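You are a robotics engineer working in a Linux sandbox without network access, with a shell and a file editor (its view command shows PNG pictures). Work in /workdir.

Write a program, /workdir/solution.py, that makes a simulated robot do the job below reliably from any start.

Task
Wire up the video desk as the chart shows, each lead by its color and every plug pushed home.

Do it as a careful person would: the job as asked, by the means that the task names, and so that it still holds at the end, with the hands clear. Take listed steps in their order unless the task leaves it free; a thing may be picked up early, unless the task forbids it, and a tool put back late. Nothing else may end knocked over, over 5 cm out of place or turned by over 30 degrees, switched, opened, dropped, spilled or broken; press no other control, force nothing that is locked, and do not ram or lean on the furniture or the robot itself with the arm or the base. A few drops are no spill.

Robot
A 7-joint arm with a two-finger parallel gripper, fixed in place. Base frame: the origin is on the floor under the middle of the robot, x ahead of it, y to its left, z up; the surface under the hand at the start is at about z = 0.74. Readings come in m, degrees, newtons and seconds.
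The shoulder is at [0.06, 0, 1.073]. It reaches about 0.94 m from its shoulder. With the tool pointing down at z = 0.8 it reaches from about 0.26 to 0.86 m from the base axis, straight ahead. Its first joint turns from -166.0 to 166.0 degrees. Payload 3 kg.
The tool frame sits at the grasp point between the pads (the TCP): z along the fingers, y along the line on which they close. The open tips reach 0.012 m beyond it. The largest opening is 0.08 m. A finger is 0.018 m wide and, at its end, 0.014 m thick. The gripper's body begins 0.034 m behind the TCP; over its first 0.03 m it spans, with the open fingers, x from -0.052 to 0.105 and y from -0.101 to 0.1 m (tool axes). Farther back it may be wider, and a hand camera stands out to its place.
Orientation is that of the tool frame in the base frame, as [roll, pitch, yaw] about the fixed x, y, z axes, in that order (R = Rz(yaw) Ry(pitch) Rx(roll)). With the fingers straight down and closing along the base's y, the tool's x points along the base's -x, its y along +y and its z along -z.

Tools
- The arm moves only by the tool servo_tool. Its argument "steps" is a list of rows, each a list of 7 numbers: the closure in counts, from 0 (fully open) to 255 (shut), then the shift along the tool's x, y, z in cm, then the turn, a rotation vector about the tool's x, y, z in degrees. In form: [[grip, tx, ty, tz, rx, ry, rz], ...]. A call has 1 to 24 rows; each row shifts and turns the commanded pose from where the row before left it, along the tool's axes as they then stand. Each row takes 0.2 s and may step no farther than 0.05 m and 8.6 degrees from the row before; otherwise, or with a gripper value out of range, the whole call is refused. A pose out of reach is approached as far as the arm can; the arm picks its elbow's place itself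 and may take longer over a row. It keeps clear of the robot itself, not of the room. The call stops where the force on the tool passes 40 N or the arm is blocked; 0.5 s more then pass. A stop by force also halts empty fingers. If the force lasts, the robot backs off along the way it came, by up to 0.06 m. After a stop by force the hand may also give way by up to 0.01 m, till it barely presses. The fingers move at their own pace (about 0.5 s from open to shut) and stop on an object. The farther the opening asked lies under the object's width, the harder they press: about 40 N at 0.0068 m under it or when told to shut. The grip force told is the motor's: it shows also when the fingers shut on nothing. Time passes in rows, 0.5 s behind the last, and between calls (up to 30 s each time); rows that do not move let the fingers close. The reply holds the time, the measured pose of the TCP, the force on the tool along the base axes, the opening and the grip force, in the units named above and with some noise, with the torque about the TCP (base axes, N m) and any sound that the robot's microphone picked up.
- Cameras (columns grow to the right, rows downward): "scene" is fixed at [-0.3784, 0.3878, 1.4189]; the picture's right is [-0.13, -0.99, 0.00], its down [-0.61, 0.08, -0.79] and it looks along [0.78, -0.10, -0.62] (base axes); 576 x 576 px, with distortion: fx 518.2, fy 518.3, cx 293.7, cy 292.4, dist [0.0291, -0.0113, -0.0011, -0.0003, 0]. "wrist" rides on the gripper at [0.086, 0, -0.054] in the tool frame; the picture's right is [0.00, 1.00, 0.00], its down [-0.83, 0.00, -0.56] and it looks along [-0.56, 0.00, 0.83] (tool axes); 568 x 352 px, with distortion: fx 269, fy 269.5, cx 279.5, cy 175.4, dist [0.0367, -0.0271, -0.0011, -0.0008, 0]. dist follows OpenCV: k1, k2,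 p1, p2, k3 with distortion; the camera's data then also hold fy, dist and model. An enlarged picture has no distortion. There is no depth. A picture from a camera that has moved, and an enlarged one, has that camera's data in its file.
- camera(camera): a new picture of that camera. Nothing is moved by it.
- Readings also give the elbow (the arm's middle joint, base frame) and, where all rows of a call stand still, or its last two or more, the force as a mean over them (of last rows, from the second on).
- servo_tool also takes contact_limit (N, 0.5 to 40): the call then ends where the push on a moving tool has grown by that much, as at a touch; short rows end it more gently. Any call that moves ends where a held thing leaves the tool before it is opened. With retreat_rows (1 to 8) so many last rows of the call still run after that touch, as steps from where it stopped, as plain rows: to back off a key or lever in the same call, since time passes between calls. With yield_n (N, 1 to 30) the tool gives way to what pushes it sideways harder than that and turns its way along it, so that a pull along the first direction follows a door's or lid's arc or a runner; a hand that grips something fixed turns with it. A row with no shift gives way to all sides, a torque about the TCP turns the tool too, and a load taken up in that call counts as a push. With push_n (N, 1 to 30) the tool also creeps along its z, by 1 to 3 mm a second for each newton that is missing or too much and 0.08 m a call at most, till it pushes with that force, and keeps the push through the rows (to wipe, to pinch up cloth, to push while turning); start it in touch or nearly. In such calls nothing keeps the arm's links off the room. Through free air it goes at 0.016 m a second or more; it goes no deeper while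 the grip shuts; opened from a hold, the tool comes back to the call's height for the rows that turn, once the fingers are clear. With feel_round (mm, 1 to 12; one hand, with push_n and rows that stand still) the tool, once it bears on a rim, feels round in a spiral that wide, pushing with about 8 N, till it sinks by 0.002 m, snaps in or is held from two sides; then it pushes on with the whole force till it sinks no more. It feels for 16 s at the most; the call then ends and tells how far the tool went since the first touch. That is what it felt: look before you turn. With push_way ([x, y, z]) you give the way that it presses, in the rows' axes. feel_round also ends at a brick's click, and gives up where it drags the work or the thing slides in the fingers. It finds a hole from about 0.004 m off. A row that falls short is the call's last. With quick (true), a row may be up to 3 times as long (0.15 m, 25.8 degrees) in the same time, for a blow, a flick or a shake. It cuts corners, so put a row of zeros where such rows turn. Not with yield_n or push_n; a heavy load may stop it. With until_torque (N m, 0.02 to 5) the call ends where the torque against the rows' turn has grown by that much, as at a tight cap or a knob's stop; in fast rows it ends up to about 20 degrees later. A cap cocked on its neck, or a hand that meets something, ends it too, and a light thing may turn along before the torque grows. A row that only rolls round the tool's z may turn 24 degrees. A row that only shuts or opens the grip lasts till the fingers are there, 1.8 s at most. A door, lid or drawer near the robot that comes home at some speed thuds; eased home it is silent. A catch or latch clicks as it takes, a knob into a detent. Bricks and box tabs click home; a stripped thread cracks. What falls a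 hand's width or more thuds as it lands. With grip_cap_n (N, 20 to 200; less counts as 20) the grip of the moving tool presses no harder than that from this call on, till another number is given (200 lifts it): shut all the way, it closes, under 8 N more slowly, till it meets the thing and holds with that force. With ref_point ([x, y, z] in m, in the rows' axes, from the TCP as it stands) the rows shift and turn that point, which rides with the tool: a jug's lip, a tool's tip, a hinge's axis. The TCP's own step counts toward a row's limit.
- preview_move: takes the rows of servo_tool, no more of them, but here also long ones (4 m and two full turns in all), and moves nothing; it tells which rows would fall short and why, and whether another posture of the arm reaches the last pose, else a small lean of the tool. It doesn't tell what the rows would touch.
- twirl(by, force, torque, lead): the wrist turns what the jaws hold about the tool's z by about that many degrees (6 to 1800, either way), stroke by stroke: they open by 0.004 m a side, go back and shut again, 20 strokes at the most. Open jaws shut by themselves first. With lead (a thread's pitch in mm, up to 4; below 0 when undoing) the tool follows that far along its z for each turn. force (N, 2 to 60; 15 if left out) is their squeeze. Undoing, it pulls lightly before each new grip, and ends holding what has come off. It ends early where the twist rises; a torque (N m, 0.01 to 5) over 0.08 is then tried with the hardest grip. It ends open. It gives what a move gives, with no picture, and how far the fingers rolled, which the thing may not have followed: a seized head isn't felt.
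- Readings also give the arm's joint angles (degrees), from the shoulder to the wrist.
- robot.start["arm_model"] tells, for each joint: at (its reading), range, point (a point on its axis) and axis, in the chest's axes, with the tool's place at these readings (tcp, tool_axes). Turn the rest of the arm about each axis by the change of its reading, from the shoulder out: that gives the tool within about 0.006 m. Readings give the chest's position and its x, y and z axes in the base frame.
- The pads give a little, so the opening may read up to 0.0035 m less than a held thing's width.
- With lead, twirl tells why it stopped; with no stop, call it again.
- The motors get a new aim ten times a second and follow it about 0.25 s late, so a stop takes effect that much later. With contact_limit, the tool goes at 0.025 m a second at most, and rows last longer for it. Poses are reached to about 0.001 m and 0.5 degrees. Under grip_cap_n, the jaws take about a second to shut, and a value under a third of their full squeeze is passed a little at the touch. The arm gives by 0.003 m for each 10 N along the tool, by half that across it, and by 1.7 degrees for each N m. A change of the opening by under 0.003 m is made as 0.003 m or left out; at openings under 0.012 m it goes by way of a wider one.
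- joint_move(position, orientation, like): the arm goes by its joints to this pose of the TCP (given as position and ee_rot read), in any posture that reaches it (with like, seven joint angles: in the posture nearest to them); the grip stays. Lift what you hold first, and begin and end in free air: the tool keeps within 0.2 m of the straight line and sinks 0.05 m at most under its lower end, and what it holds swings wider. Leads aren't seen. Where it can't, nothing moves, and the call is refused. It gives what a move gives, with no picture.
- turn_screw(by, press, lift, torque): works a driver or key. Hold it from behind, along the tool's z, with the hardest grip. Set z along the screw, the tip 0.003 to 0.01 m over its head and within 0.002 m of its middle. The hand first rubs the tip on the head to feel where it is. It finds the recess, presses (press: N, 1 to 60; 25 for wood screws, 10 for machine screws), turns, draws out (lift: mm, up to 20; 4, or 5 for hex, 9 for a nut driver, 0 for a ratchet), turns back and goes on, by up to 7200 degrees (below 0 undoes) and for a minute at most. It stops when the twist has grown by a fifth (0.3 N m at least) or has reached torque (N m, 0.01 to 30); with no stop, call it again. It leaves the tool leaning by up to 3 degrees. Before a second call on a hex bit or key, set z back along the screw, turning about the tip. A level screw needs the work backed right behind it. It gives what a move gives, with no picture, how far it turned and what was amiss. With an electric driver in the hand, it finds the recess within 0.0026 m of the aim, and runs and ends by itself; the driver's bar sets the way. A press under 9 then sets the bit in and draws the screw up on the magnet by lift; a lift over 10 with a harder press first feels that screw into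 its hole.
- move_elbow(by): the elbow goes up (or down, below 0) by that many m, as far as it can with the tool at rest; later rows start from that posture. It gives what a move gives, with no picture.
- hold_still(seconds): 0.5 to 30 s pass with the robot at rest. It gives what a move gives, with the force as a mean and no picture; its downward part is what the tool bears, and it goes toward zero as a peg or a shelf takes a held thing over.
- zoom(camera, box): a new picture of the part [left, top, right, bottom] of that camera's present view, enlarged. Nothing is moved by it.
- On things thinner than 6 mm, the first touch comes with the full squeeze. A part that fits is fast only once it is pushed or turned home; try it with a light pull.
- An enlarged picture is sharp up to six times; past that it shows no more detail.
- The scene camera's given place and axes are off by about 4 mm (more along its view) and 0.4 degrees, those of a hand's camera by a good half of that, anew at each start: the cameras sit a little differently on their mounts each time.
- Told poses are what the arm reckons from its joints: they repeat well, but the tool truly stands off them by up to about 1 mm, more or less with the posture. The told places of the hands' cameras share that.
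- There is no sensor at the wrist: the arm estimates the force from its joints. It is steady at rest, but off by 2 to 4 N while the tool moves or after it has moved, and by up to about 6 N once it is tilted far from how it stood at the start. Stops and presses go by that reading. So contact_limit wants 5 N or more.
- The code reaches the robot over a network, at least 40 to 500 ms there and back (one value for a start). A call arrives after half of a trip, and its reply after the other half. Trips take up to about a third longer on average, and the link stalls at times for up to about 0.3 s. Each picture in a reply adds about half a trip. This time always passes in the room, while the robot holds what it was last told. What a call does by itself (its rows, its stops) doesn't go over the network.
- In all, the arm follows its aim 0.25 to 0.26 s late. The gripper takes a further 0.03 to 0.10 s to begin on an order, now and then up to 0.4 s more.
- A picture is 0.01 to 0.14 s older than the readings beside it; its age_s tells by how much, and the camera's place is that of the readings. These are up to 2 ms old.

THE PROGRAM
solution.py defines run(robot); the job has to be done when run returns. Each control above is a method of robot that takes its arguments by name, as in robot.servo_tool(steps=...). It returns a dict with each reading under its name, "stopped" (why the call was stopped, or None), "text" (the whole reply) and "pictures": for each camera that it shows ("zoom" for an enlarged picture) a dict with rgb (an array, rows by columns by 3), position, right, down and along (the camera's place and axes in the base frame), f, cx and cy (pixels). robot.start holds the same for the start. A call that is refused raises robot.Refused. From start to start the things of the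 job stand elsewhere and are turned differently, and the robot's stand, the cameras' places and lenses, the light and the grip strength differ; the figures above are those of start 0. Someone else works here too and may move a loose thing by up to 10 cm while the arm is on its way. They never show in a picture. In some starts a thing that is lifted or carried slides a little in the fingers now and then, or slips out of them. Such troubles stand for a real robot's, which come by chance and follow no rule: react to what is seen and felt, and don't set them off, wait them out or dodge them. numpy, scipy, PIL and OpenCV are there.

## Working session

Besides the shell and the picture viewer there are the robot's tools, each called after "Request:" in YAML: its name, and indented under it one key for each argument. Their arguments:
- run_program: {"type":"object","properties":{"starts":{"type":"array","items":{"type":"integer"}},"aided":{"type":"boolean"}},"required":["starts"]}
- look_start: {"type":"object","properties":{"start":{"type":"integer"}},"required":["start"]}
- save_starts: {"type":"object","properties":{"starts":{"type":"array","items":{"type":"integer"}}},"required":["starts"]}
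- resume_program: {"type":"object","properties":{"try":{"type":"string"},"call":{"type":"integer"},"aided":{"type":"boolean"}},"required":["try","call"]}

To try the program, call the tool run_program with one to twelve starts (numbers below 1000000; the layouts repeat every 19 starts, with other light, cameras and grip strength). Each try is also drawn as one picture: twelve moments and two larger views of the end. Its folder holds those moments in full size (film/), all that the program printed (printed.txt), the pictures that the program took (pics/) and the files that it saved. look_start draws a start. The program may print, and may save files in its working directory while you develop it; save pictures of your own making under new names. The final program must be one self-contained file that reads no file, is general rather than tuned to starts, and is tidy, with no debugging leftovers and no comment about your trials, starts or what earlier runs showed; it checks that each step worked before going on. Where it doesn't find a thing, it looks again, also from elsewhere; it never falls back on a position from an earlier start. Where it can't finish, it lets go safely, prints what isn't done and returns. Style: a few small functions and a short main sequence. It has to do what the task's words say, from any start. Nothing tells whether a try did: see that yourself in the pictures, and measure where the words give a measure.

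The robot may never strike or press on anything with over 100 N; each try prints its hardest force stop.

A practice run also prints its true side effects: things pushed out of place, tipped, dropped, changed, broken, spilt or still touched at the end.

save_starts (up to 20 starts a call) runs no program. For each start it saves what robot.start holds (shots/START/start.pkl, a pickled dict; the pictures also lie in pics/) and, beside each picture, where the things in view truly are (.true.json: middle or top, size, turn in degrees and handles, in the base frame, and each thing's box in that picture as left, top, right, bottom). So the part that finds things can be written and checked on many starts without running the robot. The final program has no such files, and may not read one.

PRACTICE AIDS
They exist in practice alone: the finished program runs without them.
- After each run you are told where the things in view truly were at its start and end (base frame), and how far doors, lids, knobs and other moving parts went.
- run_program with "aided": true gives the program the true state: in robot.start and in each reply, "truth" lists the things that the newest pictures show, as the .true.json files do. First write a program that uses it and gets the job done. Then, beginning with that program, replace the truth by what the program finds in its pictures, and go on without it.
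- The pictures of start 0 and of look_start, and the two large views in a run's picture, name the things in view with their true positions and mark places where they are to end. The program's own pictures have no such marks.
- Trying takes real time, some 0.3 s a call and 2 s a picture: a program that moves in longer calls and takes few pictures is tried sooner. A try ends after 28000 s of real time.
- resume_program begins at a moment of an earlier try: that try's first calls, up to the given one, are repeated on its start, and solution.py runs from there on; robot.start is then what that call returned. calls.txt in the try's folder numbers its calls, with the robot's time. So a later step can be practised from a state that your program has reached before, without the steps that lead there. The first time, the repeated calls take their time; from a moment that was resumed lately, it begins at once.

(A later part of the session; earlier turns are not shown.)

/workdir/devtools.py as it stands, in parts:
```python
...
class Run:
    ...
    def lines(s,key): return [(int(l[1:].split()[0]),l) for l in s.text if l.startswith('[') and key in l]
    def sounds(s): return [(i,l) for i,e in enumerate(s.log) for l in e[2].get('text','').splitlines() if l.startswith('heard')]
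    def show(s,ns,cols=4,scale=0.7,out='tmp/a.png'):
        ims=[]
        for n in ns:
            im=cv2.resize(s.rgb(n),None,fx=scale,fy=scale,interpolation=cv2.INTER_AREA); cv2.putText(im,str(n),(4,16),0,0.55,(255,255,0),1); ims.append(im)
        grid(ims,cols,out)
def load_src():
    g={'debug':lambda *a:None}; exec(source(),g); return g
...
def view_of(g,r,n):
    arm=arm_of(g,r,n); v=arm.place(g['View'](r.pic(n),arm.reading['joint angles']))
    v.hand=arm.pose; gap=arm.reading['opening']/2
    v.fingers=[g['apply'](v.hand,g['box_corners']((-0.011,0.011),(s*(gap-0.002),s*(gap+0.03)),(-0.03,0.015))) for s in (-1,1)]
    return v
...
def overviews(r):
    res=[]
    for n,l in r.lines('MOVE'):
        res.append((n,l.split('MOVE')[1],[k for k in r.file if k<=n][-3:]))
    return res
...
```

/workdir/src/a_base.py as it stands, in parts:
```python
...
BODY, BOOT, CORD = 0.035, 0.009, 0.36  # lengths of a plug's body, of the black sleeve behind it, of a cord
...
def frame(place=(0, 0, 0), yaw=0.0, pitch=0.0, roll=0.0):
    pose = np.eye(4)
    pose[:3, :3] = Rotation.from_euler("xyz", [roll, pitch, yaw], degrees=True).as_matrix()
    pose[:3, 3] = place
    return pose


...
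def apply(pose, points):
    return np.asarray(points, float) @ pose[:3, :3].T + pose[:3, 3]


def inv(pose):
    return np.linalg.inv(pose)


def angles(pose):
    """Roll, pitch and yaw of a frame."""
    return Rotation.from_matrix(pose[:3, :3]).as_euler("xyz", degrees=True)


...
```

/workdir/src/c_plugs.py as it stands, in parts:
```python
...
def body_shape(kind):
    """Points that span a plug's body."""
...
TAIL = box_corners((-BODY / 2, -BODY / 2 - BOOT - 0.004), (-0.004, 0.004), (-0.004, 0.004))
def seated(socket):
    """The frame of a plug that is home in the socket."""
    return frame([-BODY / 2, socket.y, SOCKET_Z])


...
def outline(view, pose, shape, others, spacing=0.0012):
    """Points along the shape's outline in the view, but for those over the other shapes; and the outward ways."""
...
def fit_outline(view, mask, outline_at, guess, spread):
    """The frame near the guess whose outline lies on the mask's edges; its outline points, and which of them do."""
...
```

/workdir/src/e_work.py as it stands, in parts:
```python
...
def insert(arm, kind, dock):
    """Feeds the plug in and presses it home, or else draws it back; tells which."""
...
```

```bash
cd /workdir && cat src/d_plan.py
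```

```text
# ---------------------------------------------------------------- planning a move

TRAVEL_Z, CARRY_Z = 0.11, 0.068
CLEAN = 2.5  # a grasp that costs no more than this catches nothing but the plug
STEPS = np.array([(x, y, 0) for x, y in product(np.arange(-0.1, 0.101, 0.01), repeat=2) if np.hypot(x, y) > 0.025])
Grasp = namedtuple("Grasp", "cost hand opening hold")  # hold: the plug in the tool frame, once gripped
Move = namedtuple("Move", "cost socket grasp path inserts")  # path: the hand's poses after gripping


def hand_points(opening):
    """Points that fill the hand and the gap between its fingers, in the tool frame."""
    boxes = [((-0.021, 0.021), (-0.102, 0.102), (-0.055, -0.034)), ((-0.028, 0.028), (-0.102, 0.102), (-0.1, -0.055)),
             ((-0.052, -0.028), (-0.04, 0.04), (-0.08, -0.042)), ((0.075, 0.11), (-0.022, 0.022), (-0.08, -0.046)),
             ((-0.009, 0.009), (-opening / 2 - 0.016, opening / 2 + 0.016), (-0.034, 0.012))]
    return np.vstack([np.stack(np.meshgrid(*(np.linspace(*ends, int(np.ptp(ends) / step) + 2)
                                             for ends, step in zip(box, (0.007, 0.014, 0.007)))), -1).reshape(-1, 3)
                      for box in boxes])


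def has_room(arm, hand, opening, done):
    """Whether the hand can stand there, clear of the devices, the chart and the plugs that are in."""
    boxes = [((0, d.y - d.width / 2, 0), (d.depth, d.y + d.width / 2, d.height)) for d in DEVICES]
    boxes += [((0.06, -0.27, 0), (0.09, -0.17, 0.13)), ((0.12, -0.5, 0), (0.3, 0.5, 0.5))]
    for socket in done:
        boxes += [((-length, socket.y - width / 2, SOCKET_Z - 0.0075), (0, socket.y + width / 2, SOCKET_Z + top))
                  for length, width, top in ((BODY + BOOT, socket.kind.width, 0.0075), (0.075, 0.012, 0))]
    if not arm.reaches(hand):
        return False
    points = apply(hand, hand_points(opening))
    return all(np.maximum(low - points, points - high).max(1).min() > 0.002 for low, high in np.array(boxes))


def docking(arm, socket, hold, done):
    """The hand's pose with the held plug home, rolled about a jack's pin if it has to be; or None."""
    for roll in (0, 6, -6, 12, -12, 18, -18, 24, -24) if socket.kind is JACK else (0,):
        hand = seated(socket) @ frame(roll=roll) @ inv(hold)
        if has_room(arm, hand, socket.kind.width + 0.008, done):
            return hand
    return None


def pinch(tilt, clearance=0.0015):
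    """The hand at a point of a lying plug's axis, its fingertips that far over the table."""
    back = 0.012 + 0.009 * np.tan(np.radians(tilt)) - (LYING_Z - clearance) / np.cos(np.radians(tilt))
    return hand_at([0, 0, 0], 0, tilt) @ frame([0, 0, -back])


def new_cord(socket, loose):
    """Roughly where serving the socket lays cord that was not there before."""
    t, mate = np.linspace(0, 1, 50)[:, None], loose.get(MATES[socket], seated(MATES[socket]))
    for sweep in np.arange(0.04, 0.3, 0.01):
        a, b, d, c = (apply(plug, [-BODY / 2 - BOOT - back, 0, 0])[:2]
                      for plug in (seated(socket), mate) for back in (0, sweep))
        cord = (1 - t) ** 3 * a + 3 * t * (1 - t) * ((1 - t) * b + t * c) + t ** 3 * d
        if np.linalg.norm(np.diff(cord, axis=0), axis=1).sum() > CORD:
            break
    return np.vstack([seated(socket)[:2, 3], cord[:24] if MATES[socket] in loose else cord])


def cover(cord, places):
    """How much the cord hinders taking plugs at these places; most where it hangs in the air, near the devices."""
    distance = np.linalg.norm(cord - places[..., None, :2], axis=-1)
    return (ramp(distance, 0.048, 0.025) * (5 + 5 * ramp(cord[:, 0], -0.12, -0.08))).max(-1)


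class Planner:
    """Weighs the moves that can be made with one loose plug."""

    def __init__(self, arm, table, socket, loose, done, tried):
        self.arm, self.table, self.socket, self.loose, self.done = arm, table, socket, loose, done
        self.tried = [move.grasp.hand[:2, 3] for move in tried if move.socket == socket]
        self.plug, self.kind, self.mate = loose[socket], socket.kind, loose.get(MATES[socket], seated(MATES[socket]))
        self.cord = table.trace(self.plug, socket.colour)
        self.litter = table.litter(self.plug, self.cord, socket.colour)
        self.nearby = blurred(self.litter, 0.008)

    def crowding(self, place, opening):
        """The cost of what lies under open fingers at that place; what lies between them counts most."""
        x, y = np.meshgrid(np.linspace(-0.012, 0.012, 13), np.linspace(-1, 1, 33) * (opening / 2 + 0.016))
        weight = np.where(abs(y) < opening / 2 + 0.003, 60, 20)
        return (weight * self.table.at(self.litter, apply(place, np.dstack([x, y, 0 * x])))).mean()

    def grasps(self, spots, width, clearance, best_tilt):
        """The grasps at these spots (cost, frame) of the plug or its cord for which there is room, the cheapest first."""
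        options = []
        for (cost, spot), skew, way, slack in product(spots, (0, 10, -10, 20, -20), (0, 180), (0.012, 0.007)):
            opening = width + slack + 0.0005 * abs(skew)
            cost += self.crowding(spot @ frame(yaw=skew), opening) + 0.033 * abs(skew) + 0.003 * way + 80 * (0.012 - slack)
            cost += sum(1.5 * ramp(np.linalg.norm(spot[:2, 3] - place), 0.025, 0.005) for place in self.tried)
            options += [(cost + 0.04 * abs(tilt - best_tilt), spot, skew, way, tilt, opening) for tilt in (6, 10, 14, 18, 22)]
        for cost, spot, skew, way, tilt, opening in sorted(options, key=lambda option: option[0]):
            square, hand = (spot @ frame(yaw=way + turn) @ pinch(tilt, clearance) for turn in (0, skew))
            if has_room(self.arm, hand, opening, self.done):
                yield Grasp(cost, hand, opening, inv(square) @ self.plug)

    def body_grasps(self):
        """Grasps of the body. The lead's own cord does not show against it, so that is looked for round it."""
        body = apply(self.plug, body_shape(self.kind))
        ring = self.table.shadow(body, 0.008) & ~self.table.shadow(body, 0.004)
        tangle = 50 * (self.litter * self.table.layers[self.socket.colour])[ring].mean()
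        spots = [(tangle + 40 * abs(along + 0.002), self.plug @ frame([along, 0, 0]))
                 for along in (0.008, 0.003, -0.002, -0.006, -0.010, -0.013)]
        return self.grasps(spots, self.kind.width, 0.0015, 14)

    def lifting(self, grasp):
        """The hand's way up with the plug, which it first draws out from under whatever lies across its front."""
        plug, tip = grasp.hand @ grasp.hold, BODY / 2 + self.kind.nose
        xs = np.arange(0, tip + 0.006, 0.002)
        x, y = np.meshgrid(xs, np.arange(-0.02, 0.021, 0.002))
        crossed = xs[self.table.at(self.litter, apply(plug, np.dstack([x, y, 0 * x]))).sum(0) > 1.5]
        back = tip + 0.008 - min(crossed, default=tip - 0.007)
        hands = (plug @ frame([tip - back, 0, 0.002], pitch=pitch) @ frame([-tip, 0, 0]) @ inv(grasp.hold)
                 for pitch in (300 * back, 0))
        drawn = next((hand for hand in hands if has_room(self.arm, hand, self.kind.width, self.done)), grasp.hand)
        return [drawn, raised(drawn, CARRY_Z)]

    def place_costs(self, places):
        """How bad these places are for the plug, now and once the other cords are in."""
        cords = [new_cord(other, plugs) for other in self.loose if other != self.socket
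                 for plugs in (self.loose, {}) if other != MATES[self.socket] or plugs]
        cost = np.max([0 * places[:, 0]] + [cover(cord, places) for cord in cords], axis=0)
        cost += 50 * self.table.at(blurred(self.litter, 0.016), places) + 8 * np.linalg.norm(places - self.plug[:3, 3], axis=1)
        apart = places - self.mate[:3, 3]
        cost += 20 * np.maximum(0.04 - apart[:, 1] * np.sign(self.socket.y - MATES[self.socket].y), 0)
        cost += 30 * np.maximum(np.linalg.norm(apart, axis=1) - 0.2, 0)
        return np.where((abs(places[:, 0] + 0.155) < 0.09) & (abs(places[:, 1]) < 0.44), cost, np.inf)

    def cheapest(self, costs, grasp, slack, hand_for):
        """The least cost for whose index the hand has room and the cord is long enough, with the hand's pose."""
        for i in takewhile(lambda i: costs[i] < np.inf, np.argsort(costs)[:40]):
            hand = hand_for(i)
            taut = np.linalg.norm(hand[:3, 3] - apply(self.mate, [-BODY / 2 - BOOT, 0, 0])) > slack
            if not taut and hand[0, 3] > -0.3 and has_room(self.arm, hand, grasp.opening, self.done):
                return [(costs[i], hand)]
        return []

    def drags(self, grasp, costs, slack):
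        """The move that drags the plug by the best of STEPS, given what their results cost."""
        swept = grasp.hand[:3, 3] + STEPS[:, None] * np.linspace(0.3, 1, 12)[:, None]
        costs = grasp.cost + costs + 20 * self.table.at(self.nearby, swept).max(1)
        return [Move(cost, self.socket, grasp, [hand], False) for cost, hand in
                self.cheapest(costs, grasp, slack, lambda i: frame(STEPS[i] + [0, 0, 0.002]) @ grasp.hand)]

    def shifts(self):
        """Ways to bring the plug to a better place: carried or dragged by its body, or drawn along by its cord."""
        lengths, heading = np.linalg.norm(STEPS, axis=1), angles(self.plug)[2]
        for grasp in islice(self.body_grasps(), 1):
            places = self.plug[:3, 3] + STEPS
            costs = self.place_costs(places)
            yield from self.drags(grasp, costs + 0.5 * grasp.cost * (1 + STEPS @ self.plug[:3, 0] / lengths)
                                  + 0.015 * max(abs(heading) - 60, 0), 0.27)
            turned = heading - np.clip(heading - np.clip(heading, -30, 30), -90, 90)
            for cost, hand in self.cheapest(costs, grasp, 0.27, lambda i: frame(places[i], turned) @ inv(grasp.hold)):
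                if grasp.cost < CLEAN:
                    yield Move(grasp.cost + cost + 0.3, self.socket, grasp,
                               [*self.lifting(grasp), raised(hand, CARRY_Z), hand], False)
        track = np.array([(self.plug @ frame([-back, 0, 0]))[:3, 3] for back in np.arange(0, 0.025, 0.005)]
                         + [spot[:3, 3] for spot in self.cord])
        costs = self.place_costs(track) + 9 * (np.arange(len(track)) < 5)
        for i, spot in list(enumerate(self.cord))[1:-1:3]:
            pull = spot[:3, 3] - self.plug[:3, 3]
            drawn = np.clip(STEPS @ pull / np.linalg.norm(pull) / 0.005, 0, len(track) - 1).astype(int)
            for grasp in islice(self.grasps([(1 + 0.03 * i, spot)], 0.007, 0.0005, 6), 1):
                yield from self.drags(grasp, costs[drawn] + 30 * (lengths - 0.005 * drawn), CORD - 0.03 - 0.005 * i)

    def moves(self, burdens):
        """The plug's insertion, if it can be taken cleanly, and its best shift, if not or if it is in a cord's way."""
        clean = takewhile(lambda grasp: grasp.cost < CLEAN, self.body_grasps())
        grasp = next((grasp for grasp in clean if grasp.hold[0, 0] < 0 and grasp.hold[0, 3] < 0.005
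                      and docking(self.arm, self.socket, grasp.hold, self.done) is not None), None)
        then = [sum(burden.values()) - burden[self.socket] for burden in burdens.values() if burden.get(self.socket, 0) > 1]
        if grasp is None:
            then.append(1)
        else:
            yield Move(grasp.cost + sum(burdens[self.socket].values()), self.socket, grasp, self.lifting(grasp), True)
        for move in sorted(self.shifts(), key=lambda move: move.cost)[:1] if then else ():
            yield move._replace(cost=1.8 + 0.6 * move.cost + min(then))


def best_move(arm, table, sockets, loose, done, tried):
    """The best move with any of these sockets' plugs."""
    cords = {socket: new_cord(socket, loose) for socket in loose}
    burdens = {socket: {other: cover(cords[socket], plug[:3, 3]) for other, plug in loose.items() if other != socket}
               for socket in loose}
    moves = [move for socket in sockets for move in Planner(arm, table, socket, loose, done, tried).moves(burdens)]
    for m in moves: debug("  option", m.socket.name, np.round(loose[m.socket][:2, 3], 3), round(angles(loose[m.socket])[2]), round(m.grasp.cost, 2), m.inserts or np.round(m.path[-1][:2, 3] - m.grasp.hand[:2, 3], 2), len(m.path), round(m.cost, 2))
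    if not moves:
        debug("MOVE none")
        raise Trouble("no plug can be taken")
    return min(moves, key=lambda move: move.cost + 0.5 * sum(other.socket == move.socket for other in tried)
               - 0.5 * (MATES[move.socket] in done))
```

```bash
cd /workdir && cat src/e_work.py src/dev.py
```

```text
# ---------------------------------------------------------------- handling a plug

SNAG = 8  # a carried lead that pulls back with this many newtons is caught on something
MOVES = 30


def overview(arm, angle):
    """Pictures of the whole table in front of the devices, from one of several angles."""
    arm.open(0.08)
    x, aside, tilt = ((-0.17, 0, -15), (-0.21, 0.05, -8), (-0.13, -0.05, -22))[angle % 3]
    views = []
    for y in (-0.3, 0, 0.3)[::-1 if arm.pose[1, 3] > 0 else 1]:
        hand = hand_at([x, y + aside, 0.30], tilt=tilt)
        arm.go(hand if arm.reaches(hand) else hand_at([-0.21, 0.8 * y, 0.30], tilt=-8))
        if y == 0:
            arm.straighten()
        views.append(arm.look(box_corners((-0.31, -0.005), (y - 0.17, y + 0.17), [0])))
    return views


def look_closely(arm, palette, views, plug, colour, done):
    """The map with a close view added and the plug's frame, from as straight above as the arm can look."""
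    x, y = plug[:2, 3]
    stands = (hand_looking_at([min(x, -0.06), y, 0], 0.23, 0, tilt) for tilt in (-22, -12, -2, 8, 18))
    arm.go(next((hand for hand in stands if has_room(arm, hand, 0.08, done)), hand_at([-0.16, y, 0.22])))
    view = arm.look(box_corners((x - 0.1, x + 0.08), (y - 0.12, y + 0.12), [0]))
    table = Map([*views, view], palette, done)
    near = [pose for pose in table.plugs(colour) if np.linalg.norm(pose[:3, 3] - plug[:3, 3]) < 0.025]
    if not near:
        raise Trouble("the plug is no longer there")
    plug = fit_lying(view, palette, colour, near[0])
    debug("hover", np.round(plug[:3, 3], 4), np.round(angles(plug), 1))
    return table, plug


def holds(arm, kind):
    return arm.closure == 255 and abs(arm.reading["opening"] + 0.001 - kind.width) < 0.002


def grip(arm, hand, opening):
    """Comes down on the pose with the fingers that far open, and shuts them."""
    arm.open(opening)
    arm.go(raised(hand, max(TRAVEL_Z, arm.pose[2, 3] - 0.03)))
    arm.go(raised(hand, hand[2, 3] + 0.03), within=0.001)
    if not arm.line(hand, stride=0.005, contact_limit=8) and arm.pose[2, 3] > hand[2, 3] + 0.003:
        raise Trouble("the fingers met something")
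    arm.open(0)
    debug("closed", arm.reading["opening"], arm.reading["contact_force"], np.round(arm.pose[:3, 3] - hand[:3, 3], 4))


def let_go(arm):
    """Opens the fingers a little and lifts the hand clear."""
    arm.open(min(arm.reading["opening"] + 0.01, 0.08))
    arm.line(raised(arm.pose, max(arm.pose[2, 3], TRAVEL_Z)))


def measure_hold(arm, palette, socket, hold):
    """The plug's frame in the tool frame, seen with the table behind it."""
    stands = [hand_at([x, socket.y + aside, CARRY_Z], tilt=tilt)
              for x, tilt in ((-0.115, -12), (-0.15, -2)) for aside in (0, 0.02, -0.02)]
    for hand in list(filter(arm.reaches, stands))[:3]:
        arm.go(hand, contact_limit=SNAG)
        if not holds(arm, socket.kind):
            raise Trouble("the plug is not rightly in the fingers")
        view = arm.look(apply(arm.pose @ hold, box_corners((-0.025, 0.05), (-0.022, 0.022), (-0.016, 0.02))))
        plug = fit_held(view, palette, socket.colour, arm.pose @ hold)
        if plug is not None:
            seen = inv(hold) @ inv(arm.pose) @ plug
            debug("hold", np.round(seen[:3, 3] * 1000, 1), np.round(angles(seen), 1), arm.reading["opening"])
            return hold @ frame(seen[:3, 3] * [1, 0, 1], pitch=angles(seen)[1])
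    raise Trouble("the plug is not seen in the fingers")


def press(arm, gap):
    """Pushes the held plug on by the gap, then ever harder till it snaps home or the arm stops."""
    step, snaps = [*(0.2 * arm.pose[0, :3]), 0, 0, 0], arm.heard["snap"]
    for count in (int(gap / 0.002) + 2, 2, 2, 1, 1, 1, 1):
        ran = arm.rows([step] * count + [np.zeros(6)])
        debug("press", np.round(arm.pose[:3, 3], 4), np.round(arm.desk[:3, :3].T @ arm.reading["contact_force"], 1), arm.heard["snap"] - snaps, ran)
        if not ran or arm.heard["snap"] > snaps:
            return


def insert(arm, kind, dock):
    """Feeds the plug in and presses it home, or else draws it back; tells which."""
    def short_of(gap):
        return frame([-gap, 0, 0]) @ dock

    snaps = arm.heard["snap"]
    arm.go(short_of(kind.nose + 0.005), within=0.0005, contact_limit=SNAG)
    arm.line(short_of(kind.nose - 0.012 if kind is JACK else -0.002), stride=0.002, contact_limit=8 if kind is JACK else 20)
    gap = dock[0, 3] - arm.pose[0, 3]
    debug("probe", np.round(arm.pose[:3, 3] - dock[:3, 3], 4), bool(arm.reading["stopped"]), arm.heard["snap"] - snaps)
    if arm.heard["snap"] == snaps and (kind is VIDEO or gap < kind.nose - 0.006):
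        press(arm, gap)
    if arm.heard["snap"] == snaps:
        arm.go(short_of(kind.nose + 0.015), stride=0.005)
    return arm.heard["snap"] > snaps


def plug_in(arm, palette, socket, hold, done):
    """Takes the lifted plug into the socket, looking at it anew after each miss."""
    for higher in (0, 0, 0.002, -0.002):
        hold = measure_hold(arm, palette, socket, hold)
        dock = docking(arm, socket, hold, done)
        if dock is None:
            raise Trouble("the plug sits badly in the fingers")
        if insert(arm, socket.kind, frame([0, 0, higher]) @ dock):
            done.append(socket)
            return
    raise Trouble("the plug does not go in")


def carry_out(arm, palette, move, done):
    """Grips the plug and makes the move; if that fails, brings the plug back the way it came."""
    grip(arm, move.grasp.hand, move.grasp.opening)
    if len(move.path) > 1 and not holds(arm, move.socket.kind):
        raise Trouble("the fingers did not close on the plug alone")
    trail = [arm.pose]
    try:
        arm.go(frame([0, 0, 0.002]) @ arm.pose)
        for hand in move.path:
            arm.go(hand, contact_limit=SNAG)
            trail.append(hand)
        if move.inserts:
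            plug_in(arm, palette, move.socket, move.grasp.hold, done)
    except Trouble:
        for hand in reversed(trail) if arm.reading["opening"] > 0.001 else ():
            arm.line(hand, contact_limit=SNAG)
        raise


# ---------------------------------------------------------------- the job

def measure_gap(arm, palette, socket, done):
    """How far the socket's plug stands out of home; None if none shows there."""
    stands = [hand_looking_at([-0.025, socket.y, SOCKET_Z], 0.21, yaw, tilt)
              for yaw, tilt in ((0, -12), (25, 5), (-25, 5), (0, 15))]
    for hand in [hand for hand in stands if has_room(arm, hand, 0.08, done)]:
        arm.go(hand)
        view = arm.look(apply(seated(socket), box_corners((-0.06, 0.025), (-0.03, 0.03), [0])))
        gap = fit_seated(view, palette, socket)
        if gap is not None:
            return gap
    return None


def inspect(arm, palette, done):
    """Looks at each plug that went in: presses those that stand out, and strikes empty sockets off the list.

    Tells whether all was in order.
    """
    debug("MOVE inspect")
    arm.heard["pop"], in_order = 0, True
    for socket in sorted(done, key=lambda socket: socket.y * arm.pose[1, 3], reverse=True):
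        arm.open(0.08)
        gap = measure_gap(arm, palette, socket, done)
        if gap is not None and gap < 0.0015:
            continue
        debug("OUT", socket.name, gap)
        in_order = False
        done.remove(socket)
        dock = gap and docking(arm, socket, inv(frame([-0.004, 0, 0]) @ pinch(14)), done)
        if dock is not None:
            grip(arm, frame([-gap, 0, 0]) @ dock, socket.kind.width + 0.012)
            press(arm, gap)
            let_go(arm)
            done.append(socket)
    return in_order


def advance(arm, palette, views, done, tried):
    """Picks a move from the overview, plans it again from close by and makes it; notes it in tried if no plug goes in."""
    table = Map(views, palette, done)
    loose = table.loose(done)
    move = best_move(arm, table, loose, loose, done, tried)
    socket = move.socket
    debug("MOVE", socket.name)
    try:
        table, loose[socket] = look_closely(arm, palette, views, loose[socket], socket.colour, done)
        move = best_move(arm, table, [socket], loose, done, tried)
        g = move.grasp; debug("grasp", round(g.cost, 2), np.round((inv(loose[socket]) @ g.hand)[:3, 3], 3), np.round(angles(inv(loose[socket]) @ g.hand)), round(g.opening, 3), np.round(move.path[-1][:2, 3] - g.hand[:2, 3], 3), len(move.path), move.inserts)
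        carry_out(arm, palette, move, done)
    finally:
        if socket not in done:
            tried.append(move)


def wire_up(arm, done):
    """Plugs in one plug after another, keeping their sockets in done."""
    tried, setbacks = [], 0
    for _ in range(MOVES):
        try:
            views = overview(arm, setbacks)
            palette = Palette(views[1])
            if len(done) < len(CHART) and not arm.heard["pop"]:
                advance(arm, palette, views, done, tried)
            elif inspect(arm, palette, done) and len(done) == len(CHART):
                return
        except Trouble as trouble:
            debug("TROUBLE", str(trouble)[:90])
            setbacks += 1
        let_go(arm)


def run(robot):
    arm, done = Arm(robot), []
    try:
        survey(arm)
        debug("desk", *arm.desk[:3, 3], angles(arm.desk)[2], *arm.mount[:3, 3], *Rotation.from_matrix(arm.mount[:3, :3]).as_rotvec(degrees=True), *arm.offsets)
        wire_up(arm, done)
    except Trouble as trouble:
        print(trouble)
        let_go(arm)
    missing = [socket.name for socket in CHART if socket not in done]
    print("Not plugged in: " + ", ".join(missing) if missing else "All plugs are home.")




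# ---- development wrapper
import pickle as _pk, time as _tm
_LOG = []
_TXT = open("debug.txt", "w")
_ST = {"n": 0, "t": 0}
def debug(*a):
    print(f"[{_ST['n']} {_ST['t']}]", *a, file=_TXT, flush=True)
class _Spy:
    def __init__(s, robot):
        s._r = robot; s.start = robot.start; s.Refused = robot.Refused
        _LOG.append(("start", {}, {k: v for k, v in robot.start.items() if k != "pictures"}))
    def __getattr__(s, name):
        def call(**kw):
            r = getattr(s._r, name)(**kw)
            _ST["n"] += 1; _ST["t"] = r.get("t", _ST["t"])
            _LOG.append((name, kw, {k: v for k, v in r.items() if k != "pictures"}, {k: {a: b for a, b in p.items() if a != "rgb"} for k, p in r.get("pictures", {}).items()}))
            return r
        return call
_run = run
def run(robot):
    np.set_printoptions(suppress=True, linewidth=200)
    try:
        _run(_Spy(robot))
    finally:
        _pk.dump(_LOG, open("log.pkl", "wb"))
```

```bash
cd /workdir && cat devtools.py summ.py plan_off.py; cat mkres.py; ls runs | tail -20; ls start0 start0/pics
```

```text
import pickle,glob,json,os,sys
from PIL import Image
import numpy as np, cv2
def source(upto='z'):
    return ''.join(open(f).read() for f in sorted(glob.glob('src/[a-z]_*.py')) if os.path.basename(f)[0]<=upto)
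def debug(*a): print(*a)
def picture(run,n):
    f=[x for x in glob.glob(f'{run}/pics/{n:03d}_*.png')][0]
    d=json.load(open(f[:-4]+'.json')); d['rgb']=np.array(Image.open(f).convert('RGB')); return d
def numbers(run): return sorted(int(os.path.basename(f).split('_')[0]) for f in glob.glob(f'{run}/pics/*.png'))
def grid(ims,cols,out='tmp/a.png'):
    h=max(i.shape[0] for i in ims);w=max(i.shape[1] for i in ims)
    M=np.zeros((h*((len(ims)+cols-1)//cols),w*cols,3),np.uint8)
    for k,i in enumerate(ims):
        if i.ndim==2: i=np.dstack([i]*3)
        M[h*(k//cols):h*(k//cols)+i.shape[0],w*(k%cols):w*(k%cols)+i.shape[1]]=i
    Image.fromarray(M).save(out)
class Run:
    def __init__(s,run):
        s.dir=glob.glob(f'runs/{run}*')[0] if not os.path.isdir(run) else run
        s.log=pickle.load(open(s.dir+'/log.pkl','rb'))
        files=[f for f in sorted(glob.glob(s.dir+'/pics/*.png'),key=lambda f:int(os.path.basename(f).split('_')[0])) if not os.path.basename(f).startswith('000')]
        calls=[i for i,e in enumerate(s.log) if i and e[3]]
        s.file=dict(zip(calls,files)) if len(calls)==len(files) else print('mismatch',len(calls),len(files))
        s.text=open(s.dir+'/debug.txt').read().splitlines()
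        for l in s.text:
            if '] desk ' in l:
                s.deskv=[float(v) for v in l.split('] desk ')[1].split()]
    def rgb(s,n): return np.array(Image.open(s.file[n]).convert('RGB'))
    def pic(s,n):
        d=dict(list(s.log[n][3].values())[0]); d['rgb']=s.rgb(n); return d
    def reading(s,n):
        while 'position' not in s.log[n][2]: n-=1
        return s.log[n][2]
    def lines(s,key): return [(int(l[1:].split()[0]),l) for l in s.text if l.startswith('[') and key in l]
    def sounds(s): return [(i,l) for i,e in enumerate(s.log) for l in e[2].get('text','').splitlines() if l.startswith('heard')]
    def show(s,ns,cols=4,scale=0.7,out='tmp/a.png'):
        ims=[]
        for n in ns:
            im=cv2.resize(s.rgb(n),None,fx=scale,fy=scale,interpolation=cv2.INTER_AREA); cv2.putText(im,str(n),(4,16),0,0.55,(255,255,0),1); ims.append(im)
        grid(ims,cols,out)
def load_src():
    g={'debug':lambda *a:None}; exec(source(),g); return g
def arm_of(g,r,n):
    class R: start=r.log[0][2]
    arm=g['Arm'](R); arm.desk=g['frame'](r.deskv[:3],r.deskv[3]); arm.reading=r.reading(n)
    if len(r.deskv)>4: arm.mount=g['nudge'](r.deskv[4:10])
    if len(r.deskv)>10: arm.offsets=np.array(r.deskv[10:17])
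    return arm
def view_of(g,r,n):
    arm=arm_of(g,r,n); v=arm.place(g['View'](r.pic(n),arm.reading['joint angles']))
    v.hand=arm.pose; gap=arm.reading['opening']/2
    v.fingers=[g['apply'](v.hand,g['box_corners']((-0.011,0.011),(s*(gap-0.002),s*(gap+0.03)),(-0.03,0.015))) for s in (-1,1)]
    return v
def topview(g,r,ns,step=0.001):
    vs=[view_of(g,r,n) for n in ns]
    y,x=np.meshgrid(np.arange(0.47,-0.47,-step),np.arange(0.02,-0.34,-step)); G=np.dstack([x,y,0*x+0.0075])
    out=np.zeros(G.shape,np.uint8); best=np.full(x.shape,9.)
    for v in vs:
        d=np.linalg.norm(G-v.pose[:3,3],axis=-1); im=v.sample(G); ok=(d<best)&(im.max(-1)>0); out[ok]=im[ok]; best[ok]=d[ok]
    return out
def overviews(r):
    res=[]
    for n,l in r.lines('MOVE'):
        res.append((n,l.split('MOVE')[1],[k for k in r.file if k<=n][-3:]))
    return res
def story(r,which=None,cols=3,step=0.0017,out='tmp/a.png'):
    g=load_src(); ims=[]
    for i,(n,name,ns) in enumerate(overviews(r)):
        if which is None or i in which:
            im=topview(g,r,ns,step); cv2.putText(im,f'{i} c{n} {name}',(4,im.shape[0]-5),0,0.5,(255,255,0),1); ims.append(im)
    grid(ims,cols,out)
import sys
from devtools import *
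for d in sorted(glob.glob(f'runs/{sys.argv[1]}*')):
    r=Run(d); print('==',d, 'moves',len(r.lines('MOVE')),'t',r.reading(len(r.log)-1)['t'], open(d+'/printed.txt').read().strip()[-150:])
    ev=[(n,l.split('] ',1)[1]) for k in ('TROUBLE','OUT ') for n,l in r.lines('] '+k)]+[(n,l) for n,l in r.sounds() if 'snap' not in l]
    ev+=[(n,'SHIFT '+l.split('grasp ')[1].replace('array','')) for n,l in r.lines('] grasp') if l.endswith('False')]
    mv=r.lines('MOVE')
    for n,l in sorted(ev):
        k=max([i for i,(m,_) in enumerate(mv) if m<=n] or [0]); print(f'  {k} c{n} {mv[k][1].split("MOVE ")[1] if mv else ""}:',l[:130])
    print('  inserts',len(r.lines('] probe')),'snaps',sum('snap' in l for n,l in r.sounds()))
"""usage: plan_off.py RUN round [round...]: replans offline, draws the best move"""
import sys,time
from devtools import *
g=load_src(); np.set_printoptions(suppress=True)
def done_at(r,n):
    CH={s.name:s for s in g['CHART']}; done=[]; cur=None
    ev=sorted([(k,0,l) for k,l in r.lines('MOVE')]+[(k,1,l) for k,l in r.sounds() if 'snap' in l]+[(k,2,l) for k,l in r.lines('] OUT')])
    for k,t,l in ev:
        if k>n: break
        if t==0: cur=CH.get(l.split('MOVE ')[1])
        elif t==1 and cur and cur not in done: done.append(cur)
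        elif t==2 and 'preamp' not in l:
            for s in list(done):
                if s.name+' ' in l: done.remove(s)
    return done
def replan(r,k,verbose=True,step=0.0013):
    n,name,ns=overviews(r)[k]; views=[view_of(g,r,i) for i in ns]; arm=arm_of(g,r,n); done=done_at(r,n)
    g['debug']=(lambda *a:print(*a)) if verbose else (lambda *a:None)
    t=time.time(); pal=g['Palette'](views[1]); table=g['Map'](views,pal,done); loose=table.loose(done); t1=time.time()
    im=topview(g,r,ns,step); px=lambda p:(int((0.47-p[1])/step),int((0.02-p[0])/step))
    for s,p in loose.items():
        cv2.arrowedLine(im,px(p[:3,3]),px(g['apply'](p,[0.03,0,0])),(0,0,0),1)
        for q in table.trace(p,s.colour): cv2.circle(im,px(q[:3,3]),1,(0,0,0),-1)
    try:
        m=g['best_move'](arm,table,loose,loose,done,[])
        cv2.circle(im,px(m.grasp.hand[:3,3]),6,(255,0,255),2)
        cv2.arrowedLine(im,px(m.grasp.hand[:3,3]),px(g['seated'](m.socket)[:3,3] if m.inserts else m.path[-1][:3,3]),(255,0,255) if len(m.path)>1 else (0,255,255),2)
        txt=f'{m.socket.name} {m.cost:.1f}'
    except g['Trouble']: txt='none'
    print(r.dir,k,len(loose),len(done),txt,round(t1-t,1),round(time.time()-t1,1))
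    cv2.putText(im,f'{r.dir[5:]} {k} {txt}',(4,im.shape[0]-5),0,0.5,(255,255,0),1)
    return im
if __name__=='__main__':
    ims=[]; verbose='-v' in sys.argv
    for a in sys.argv[1:]:
        if 'start' in a: r=Run(a)
        elif a!='-v': ims.append(replan(r,int(a),verbose))
    grid(ims,2)
"""usage: mkres.py RUN CALL body.py  -> solution.py for resume_program; body defines test(arm, robot, done)"""
import sys
from devtools import *
r=Run(sys.argv[1]); n=int(sys.argv[2]); s0=r.log[0][2]
w=json.load(open(r.dir+'/pics/000_wrist.json'))
w={k:w[k] for k in ('position','right','down','along','f','fy','cx','cy','dist')}
clo=[e[1]['steps'][-1][0] for e in r.log[1:n+1] if e[0]=='servo_tool'][-1]
pre=f'''
def run(robot):
    now = robot.start
    robot.start = dict({ {k:s0[k] for k in ('chest position','arm_model','position','ee_rot')}!r}, pictures={{"wrist": dict({w!r}, rgb=np.zeros((352,568,3),np.uint8))}})
    arm = Arm(robot); arm.reading = {{k: v for k, v in {r.reading(n)!r}.items()}} if "position" not in now else now
    arm.desk = frame({r.deskv[:3]}, {r.deskv[3]}); arm.mount = nudge({r.deskv[4:10] or [0]*6}); arm.closure = {clo}; arm.offsets = np.array({r.deskv[10:17] or [0]*7})
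    debug("desk", *{r.deskv})
    test(arm, robot)
'''
open('solution.py','w').write(source()+open(sys.argv[3]).read()+pre+open('src/dev.py').read())
004_start9
005_start9
006_start9
007_start14
007_start15
007_start4
008_start0
009_start0
010_start0
011_start0
011_start5
012_start5
013_start0
013_start1
013_start5
013_start9
014_start0
014_start1
014_start3
014_start5
start0:
pics

start0/pics:
000_scene.json
000_scene.png
000_wrist.json
000_wrist.png
```

View /workdir/start0/pics/000_scene.png

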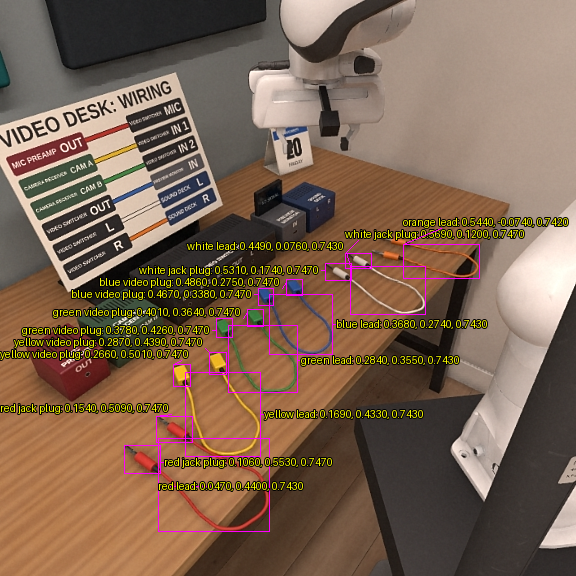

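```bash
cd /workdir && grep -n "seat\|OUT \|inspect" runs/014_start5/debug.txt | head -40; cat tmp/t8.py
```

```text
4:[35 49.8]   option mic preamp OUT [-0.135  0.388] 16 0.0 True 2 6.26
14:[35 49.8]   option switcher OUT [-0.028 -0.02 ] -24 1.09 True 2 1.09
15:[35 49.8]   option switcher OUT [-0.028 -0.02 ] -24 1.09 [-0.09 -0.  ] 1 3.94
35:[62 102.5]   option mic preamp OUT [-0.136  0.388] 16 0.0 True 2 6.26
44:[62 102.5]   option switcher OUT [-0.028 -0.02 ] -24 1.09 True 2 1.09
45:[62 102.5]   option switcher OUT [-0.028 -0.02 ] -24 1.09 [-0.09 -0.  ] 1 3.71
57:[64 109.9]   option switcher OUT [-0.028 -0.02 ] -27 1.3 True 2 1.3
58:[64 109.9]   option switcher OUT [-0.028 -0.02 ] -27 1.3 [-0.09 -0.  ] 1 3.79
66:[89 153.8]   option mic preamp OUT [-0.134  0.388] 16 0.0 True 2 6.48
94:[115 202.9]   option mic preamp OUT [-0.136  0.388] 16 0.0 True 2 6.26
120:[140 253.4]   option mic preamp OUT [-0.135  0.388] 16 0.0 True 2 6.26
145:[168 305.3]   option mic preamp OUT [-0.135  0.388] 16 0.0 True 2 6.26
168:[195 363.8]   option mic preamp OUT [-0.144  0.345] 72 0.0 True 2 0.0
180:[197 371.7]   option mic preamp OUT [-0.144  0.345] 68 0.0 True 2 0.0
282:[383 735.5] MOVE inspect
283:[386 739.1]   seat mic preamp OUT -1.0 0.93 1.0
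284:[389 741.9]   seat receiver CAM A 0.5 0.46 1.0
285:[391 744.2]   seat receiver CAM A -0.5 0.3 1.0
286:[393 747.1]   seat receiver CAM A 2.0 0.81 0.93
287:[393 747.1] OUT receiver CAM A 0.002
292:[406 765.5]   seat receiver CAM B -1.0 0.91 1.0
293:[409 768.3]   seat switcher MIC -1.0 0.86 1.0
294:[412 771.0]   seat switcher IN 1 -1.0 0.81 0.89
295:[415 773.6]   seat switcher IN 2 -1.0 0.82 1.0
296:[418 776.2]   seat switcher OUT -1.0 0.82 0.99
297:[421 779.6]   seat switcher L -1.0 0.82 1.0
298:[424 782.3]   seat switcher R 0.0 0.82 0.95
299:[427 785.5]   seat monitor IN -1.0 0.92 1.0
300:[430 788.3]   seat sound deck L -1.5 0.85 1.0
301:[433 792.9]   seat sound deck R 0.0 0.99 0.99
302:[443 805.5] MOVE inspect
303:[446 809.0]   seat mic preamp OUT -1.0 0.91 1.0
304:[449 812.0]   seat receiver CAM A -1.0 0.82 1.0
305:[452 814.6]   seat receiver CAM B -1.0 0.89 1.0
306:[455 817.6]   seat switcher MIC -1.0 0.86 0.99
307:[458 820.3]   seat switcher IN 1 -1.0 0.79 0.89
308:[461 822.9]   seat switcher IN 2 -1.0 0.8 1.0
309:[464 825.6]   seat switcher OUT -1.0 0.81 1.0
310:[467 828.2]   seat switcher L -1.0 0.81 1.0
311:[470 830.9]   seat switcher R 0.0 0.84 0.95
import sys,time; sys.path.insert(0,'.')
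from devtools import *
g=load_src(); g['debug']=print; np.set_printoptions(suppress=True)
r=Run('013_start9'); CH={s.name:s for s in g['CHART']}
pal=g['Palette'](view_of(g,r,overviews(r)[0][2][1]))
for n,l in r.lines('  seat'):
    name=l.split('seat ')[1].split(' [')[0]
    print(g['fit_seated'](view_of(g,r,n),pal,CH[name]))
```

```bash
cd /workdir && python3 -c "
from devtools import *
r=Run('014_start5'); r.show([386,389,391,393,449,452],3,0.9)"; cat runs/014_start5/printed.txt
```

```text
All plugs are home.
```

View /workdir/tmp/a.png

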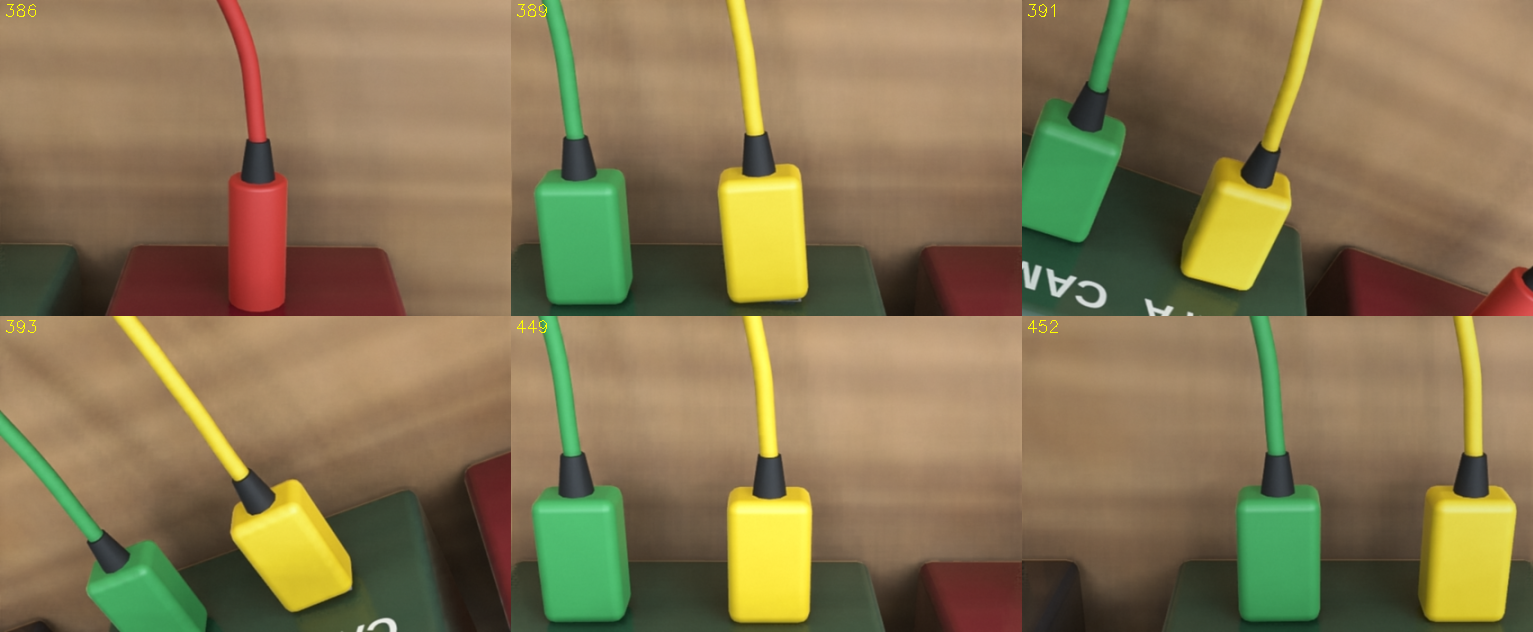

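```bash
cd /workdir && cat > tmp/t9.py <<'EOF'
import sys,time; sys.path.insert(0,'.')
from devtools import *
g=load_src(); np.set_printoptions(suppress=True); globals().update({k:v for k,v in g.items() if not k.startswith('__')})
CH={s.name:s for s in g['CHART']}
def fit2(view,palette,socket):
    body,mask=body_shape(socket.kind),palette.mask(view.rgb,socket.colour)
    def rear(pose):
        points,ways=outline(view,pose,body,[TAIL],0.0008)
        return points[points[:,0]<0.004],ways[points[:,0]<0.004]
    fits=[]
    for gap in np.arange(0,socket.kind.nose,0.005):
        pose,points,good=fit_outline(view,mask,rear,frame([-gap,0,0])@seated(socket),[0.005,0.002,0.0005,1,1,5])
        end=points[:,0]<0.002-BODY/2
        fits.append((min(good[end].mean(),good[~end].mean()),pose))
        if fits[-1][0]>0.8: break
    share,pose=max(fits,key=lambda f:f[0])
    d=inv(seated(socket))@pose
    return round(share,2),len(fits),np.round(d[:3,3]*1000,1),np.round(angles(d),1), round(-1000*apply(pose,[[BODY/2,s*socket.kind.width/2,0] for s in (-1,1)])[:,0].min(),1)
for run in sys.argv[1:]:
    r=Run(run); pal=g['Palette'](view_of(g,r,overviews(r)[0][2][1]))
    for n,l in r.lines('  seat'):
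        name=[k for k in CH if 'seat '+k+' ' in l][0]
        print(n,name.ljust(16),l.split(name)[1].ljust(18),*fit2(view_of(g,r,n),pal,CH[name]))
EOF
python3 tmp/t9.py 014_start5 014_start0 014_start3
```

```text
386 mic preamp OUT    -1.0 0.93 1.0     0.89 1 [1.4 0.4 0.2] [-0. -0.  0.] -1.4
389 receiver CAM A    0.5 0.46 1.0      1.0 1 [ 0.6 -1.7 -0. ] [-0.4 -0.1  4.3] 0.3
391 receiver CAM A    -0.5 0.3 1.0      1.0 1 [ 0.2 -1.6 -0.3] [ 0.7 -0.3  4.4] 0.7
393 receiver CAM A    2.0 0.81 0.93     1.0 1 [ 0.2 -1.4 -0.3] [-0.3 -0.4  4.5] 0.6
406 receiver CAM B    -1.0 0.91 1.0     1.0 1 [ 2.   0.  -0.3] [ 0.2 -0.3  0.7] -1.9
409 switcher MIC      -1.0 0.86 1.0     0.93 1 [1.3 0.3 0.1] [ 0.  -0.   0.1] -1.2
412 switcher IN 1     -1.0 0.81 0.89    1.0 1 [1.6 0.4 0.4] [-0.3  0.  -0.5] -1.5
415 switcher IN 2     -1.0 0.82 1.0     1.0 1 [1.8 0.2 0. ] [ 0.  -0.1 -0.7] -1.7
418 switcher OUT      -1.0 0.82 0.99    1.0 1 [ 1.9 -0.1  0.2] [-0.1 -0.1  0.3] -1.8
421 switcher L        -1.0 0.82 1.0     1.0 1 [0.8 0.1 0.6] [-0.   0.2  0.4] -0.8
424 switcher R        0.0 0.82 0.95     1.0 1 [-0.2  0.2  0.3] [-0.  -0.   0.2] 0.2
427 monitor IN        -1.0 0.92 1.0     1.0 1 [ 2.1  0.4 -0.3] [ 0.5 -0.1 -0.9] -1.9
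430 sound deck L      -1.5 0.85 1.0     1.0 1 [ 0.5 -0.3  0.6] [ 0.4  0.3 -0.2] -0.5
433 sound deck R      0.0 0.99 0.99     1.0 1 [-0.3  0.9  0.5] [-0.3  0.2 -0.7] 0.4
446 mic preamp OUT    -1.0 0.91 1.0     0.89 1 [1.2 0.2 0.1] [-0.  -0.   0.3] -1.2
449 receiver CAM A    -1.0 0.82 1.0     1.0 1 [1.5 0.6 0.1] [-0.2 -0.1  0. ] -1.5
452 receiver CAM B    -1.0 0.89 1.0     1.0 1 [ 1.8  0.2 -0.4] [ 0.1 -0.3  0.7] -1.6
455 switcher MIC      -1.0 0.86 0.99    1.0 1 [1.3 0.4 0.2] [ 0.  -0.  -0.1] -1.3
458 switcher IN 1     -1.0 0.79 0.89    1.0 1 [1.6 0.1 0.4] [-0.2  0.  -0.5] -1.5
461 switcher IN 2     -1.0 0.8 1.0      1.0 1 [ 1.6  0.1 -0. ] [-0.1 -0.1 -0.8] -1.4
464 switcher OUT      -1.0 0.81 1.0     1.0 1 [ 1.6 -0.1  0.2] [ 0.1 -0.   0.4] -1.6
467 switcher L        -1.0 0.81 1.0     1.0 1 [0.8 0.4 0.6] [-0.1  0.2  0.3] -0.8
470 switcher R        0.0 0.84 0.95     1.0 1 [0.  0.1 0.3] [ 0.  -0.   0.1] -0.0
473 monitor IN        -1.0 0.92 1.0     1.0 1 [ 2.   0.4 -0.4] [ 0.7 -0.1 -1.1] -1.8
476 sound deck L      -1.5 0.85 1.0     1.0 1 [ 0.3 -0.4  0.7] [0.4 0.2 0.2] -0.2
479 sound deck R      0.5 0.96 0.98     1.0 1 [-0.5  1.2  0.5] [-0.3  0.2 -0.7] 0.6
453 sound deck R      -1.0 0.95 1.0     0.99 1 [1.  0.6 0.5] [-0.   0.2 -0.6] -0.9
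456 sound deck L      -1.0 0.89 1.0     1.0 1 [0.7 0.7 0.5] [-0.   0.2 -0.3] -0.7
459 monitor IN        -0.5 0.98 1.0     1.0 1 [ 0.8  0.6 -0.1] [ 0.  -0.  -1.2] -0.6
462 switcher R        -1.0 0.88 0.95    0.92 1 [1.2 0.3 0.2] [-0. -0.  0.] -1.2
465 switcher L        0.0 0.83 1.0      1.0 1 [-0.4 -0.   0.5] [-0.1  0.1  0.3] 0.4
468 switcher OUT      -0.5 0.81 1.0     1.0 1 [ 1.6  0.4 -0.1] [ 0.  -0.1  0.2] -1.5
471 switcher IN 2     -0.5 0.83 0.98    1.0 1 [ 1.7  0.5 -0.1] [-0.  -0.1 -0.5] -1.6
474 switcher IN 1     -0.5 0.83 1.0     1.0 1 [1.3 0.6 0.2] [ 0.   0.  -0.7] -1.2
477 switcher MIC      -1.0 0.88 1.0     0.99 1 [1.1 0.8 0.1] [ 0.  -0.  -0.3] -1.0
480 receiver CAM B    -0.5 0.9 0.97     1.0 1 [ 1.7  0.8 -0.4] [ 0.1 -0.3 -0.1] -1.7
483 receiver CAM A    -1.0 0.89 1.0     1.0 1 [1.7 0.9 0. ] [-0.  -0.1 -0.1] -1.7
486 mic preamp OUT    -0.5 0.89 1.0     0.91 1 [0.8 0.2 0. ] [-0.  -0.   0.5] -0.7
577 mic preamp OUT    -0.5 0.86 0.95    0.94 1 [ 1.  -0.2  0. ] [ 0.  -0.1  0.5] -0.9
580 receiver CAM A    -1.0 0.77 0.75    1.0 1 [1.6 0.1 0.1] [ 0.3 -0.1  0. ] -1.6
583 receiver CAM B    -1.0 0.8 1.0      1.0 1 [ 1.7 -0.5 -0.1] [-0.1 -0.3  0.4] -1.6
586 switcher MIC      -1.0 0.83 1.0     1.0 1 [1.2 0.4 0.1] [ 0.  -0.  -0.1] -1.2
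589 switcher IN 1     -1.0 0.83 0.71    1.0 1 [0.8 0.4 0.7] [ 0.2  0.2 -0.9] -0.6
592 switcher IN 2     -1.0 0.76 1.0     1.0 1 [ 1.7 -0.3  0.1] [ 0.4 -0.1 -0.2] -1.6
595 switcher OUT      -1.0 0.73 1.0     1.0 1 [ 1.7 -0.5  0.1] [ 0.2 -0.1  0.4] -1.6
598 switcher L        -1.0 0.79 0.99    0.87 1 [ 0.9 -0.3  0.5] [0.  0.1 0.5] -0.9
601 switcher R        -1.0 0.82 0.82    1.0 1 [ 1.2 -0.1  0.3] [ 0.  -0.   0.4] -1.1
604 monitor IN        -0.5 0.81 1.0     1.0 1 [ 1.5 -0.1 -0.4] [ 0.3 -0.2 -0.6] -1.4
607 sound deck L      -1.0 0.77 1.0     0.99 1 [0.8 0.  0.6] [ 0.   0.2 -0. ] -0.8
610 sound deck R      -1.0 0.81 0.83    1.0 1 [ 1.1 -0.1  0.5] [0.1 0.1 0.2] -1.1
```

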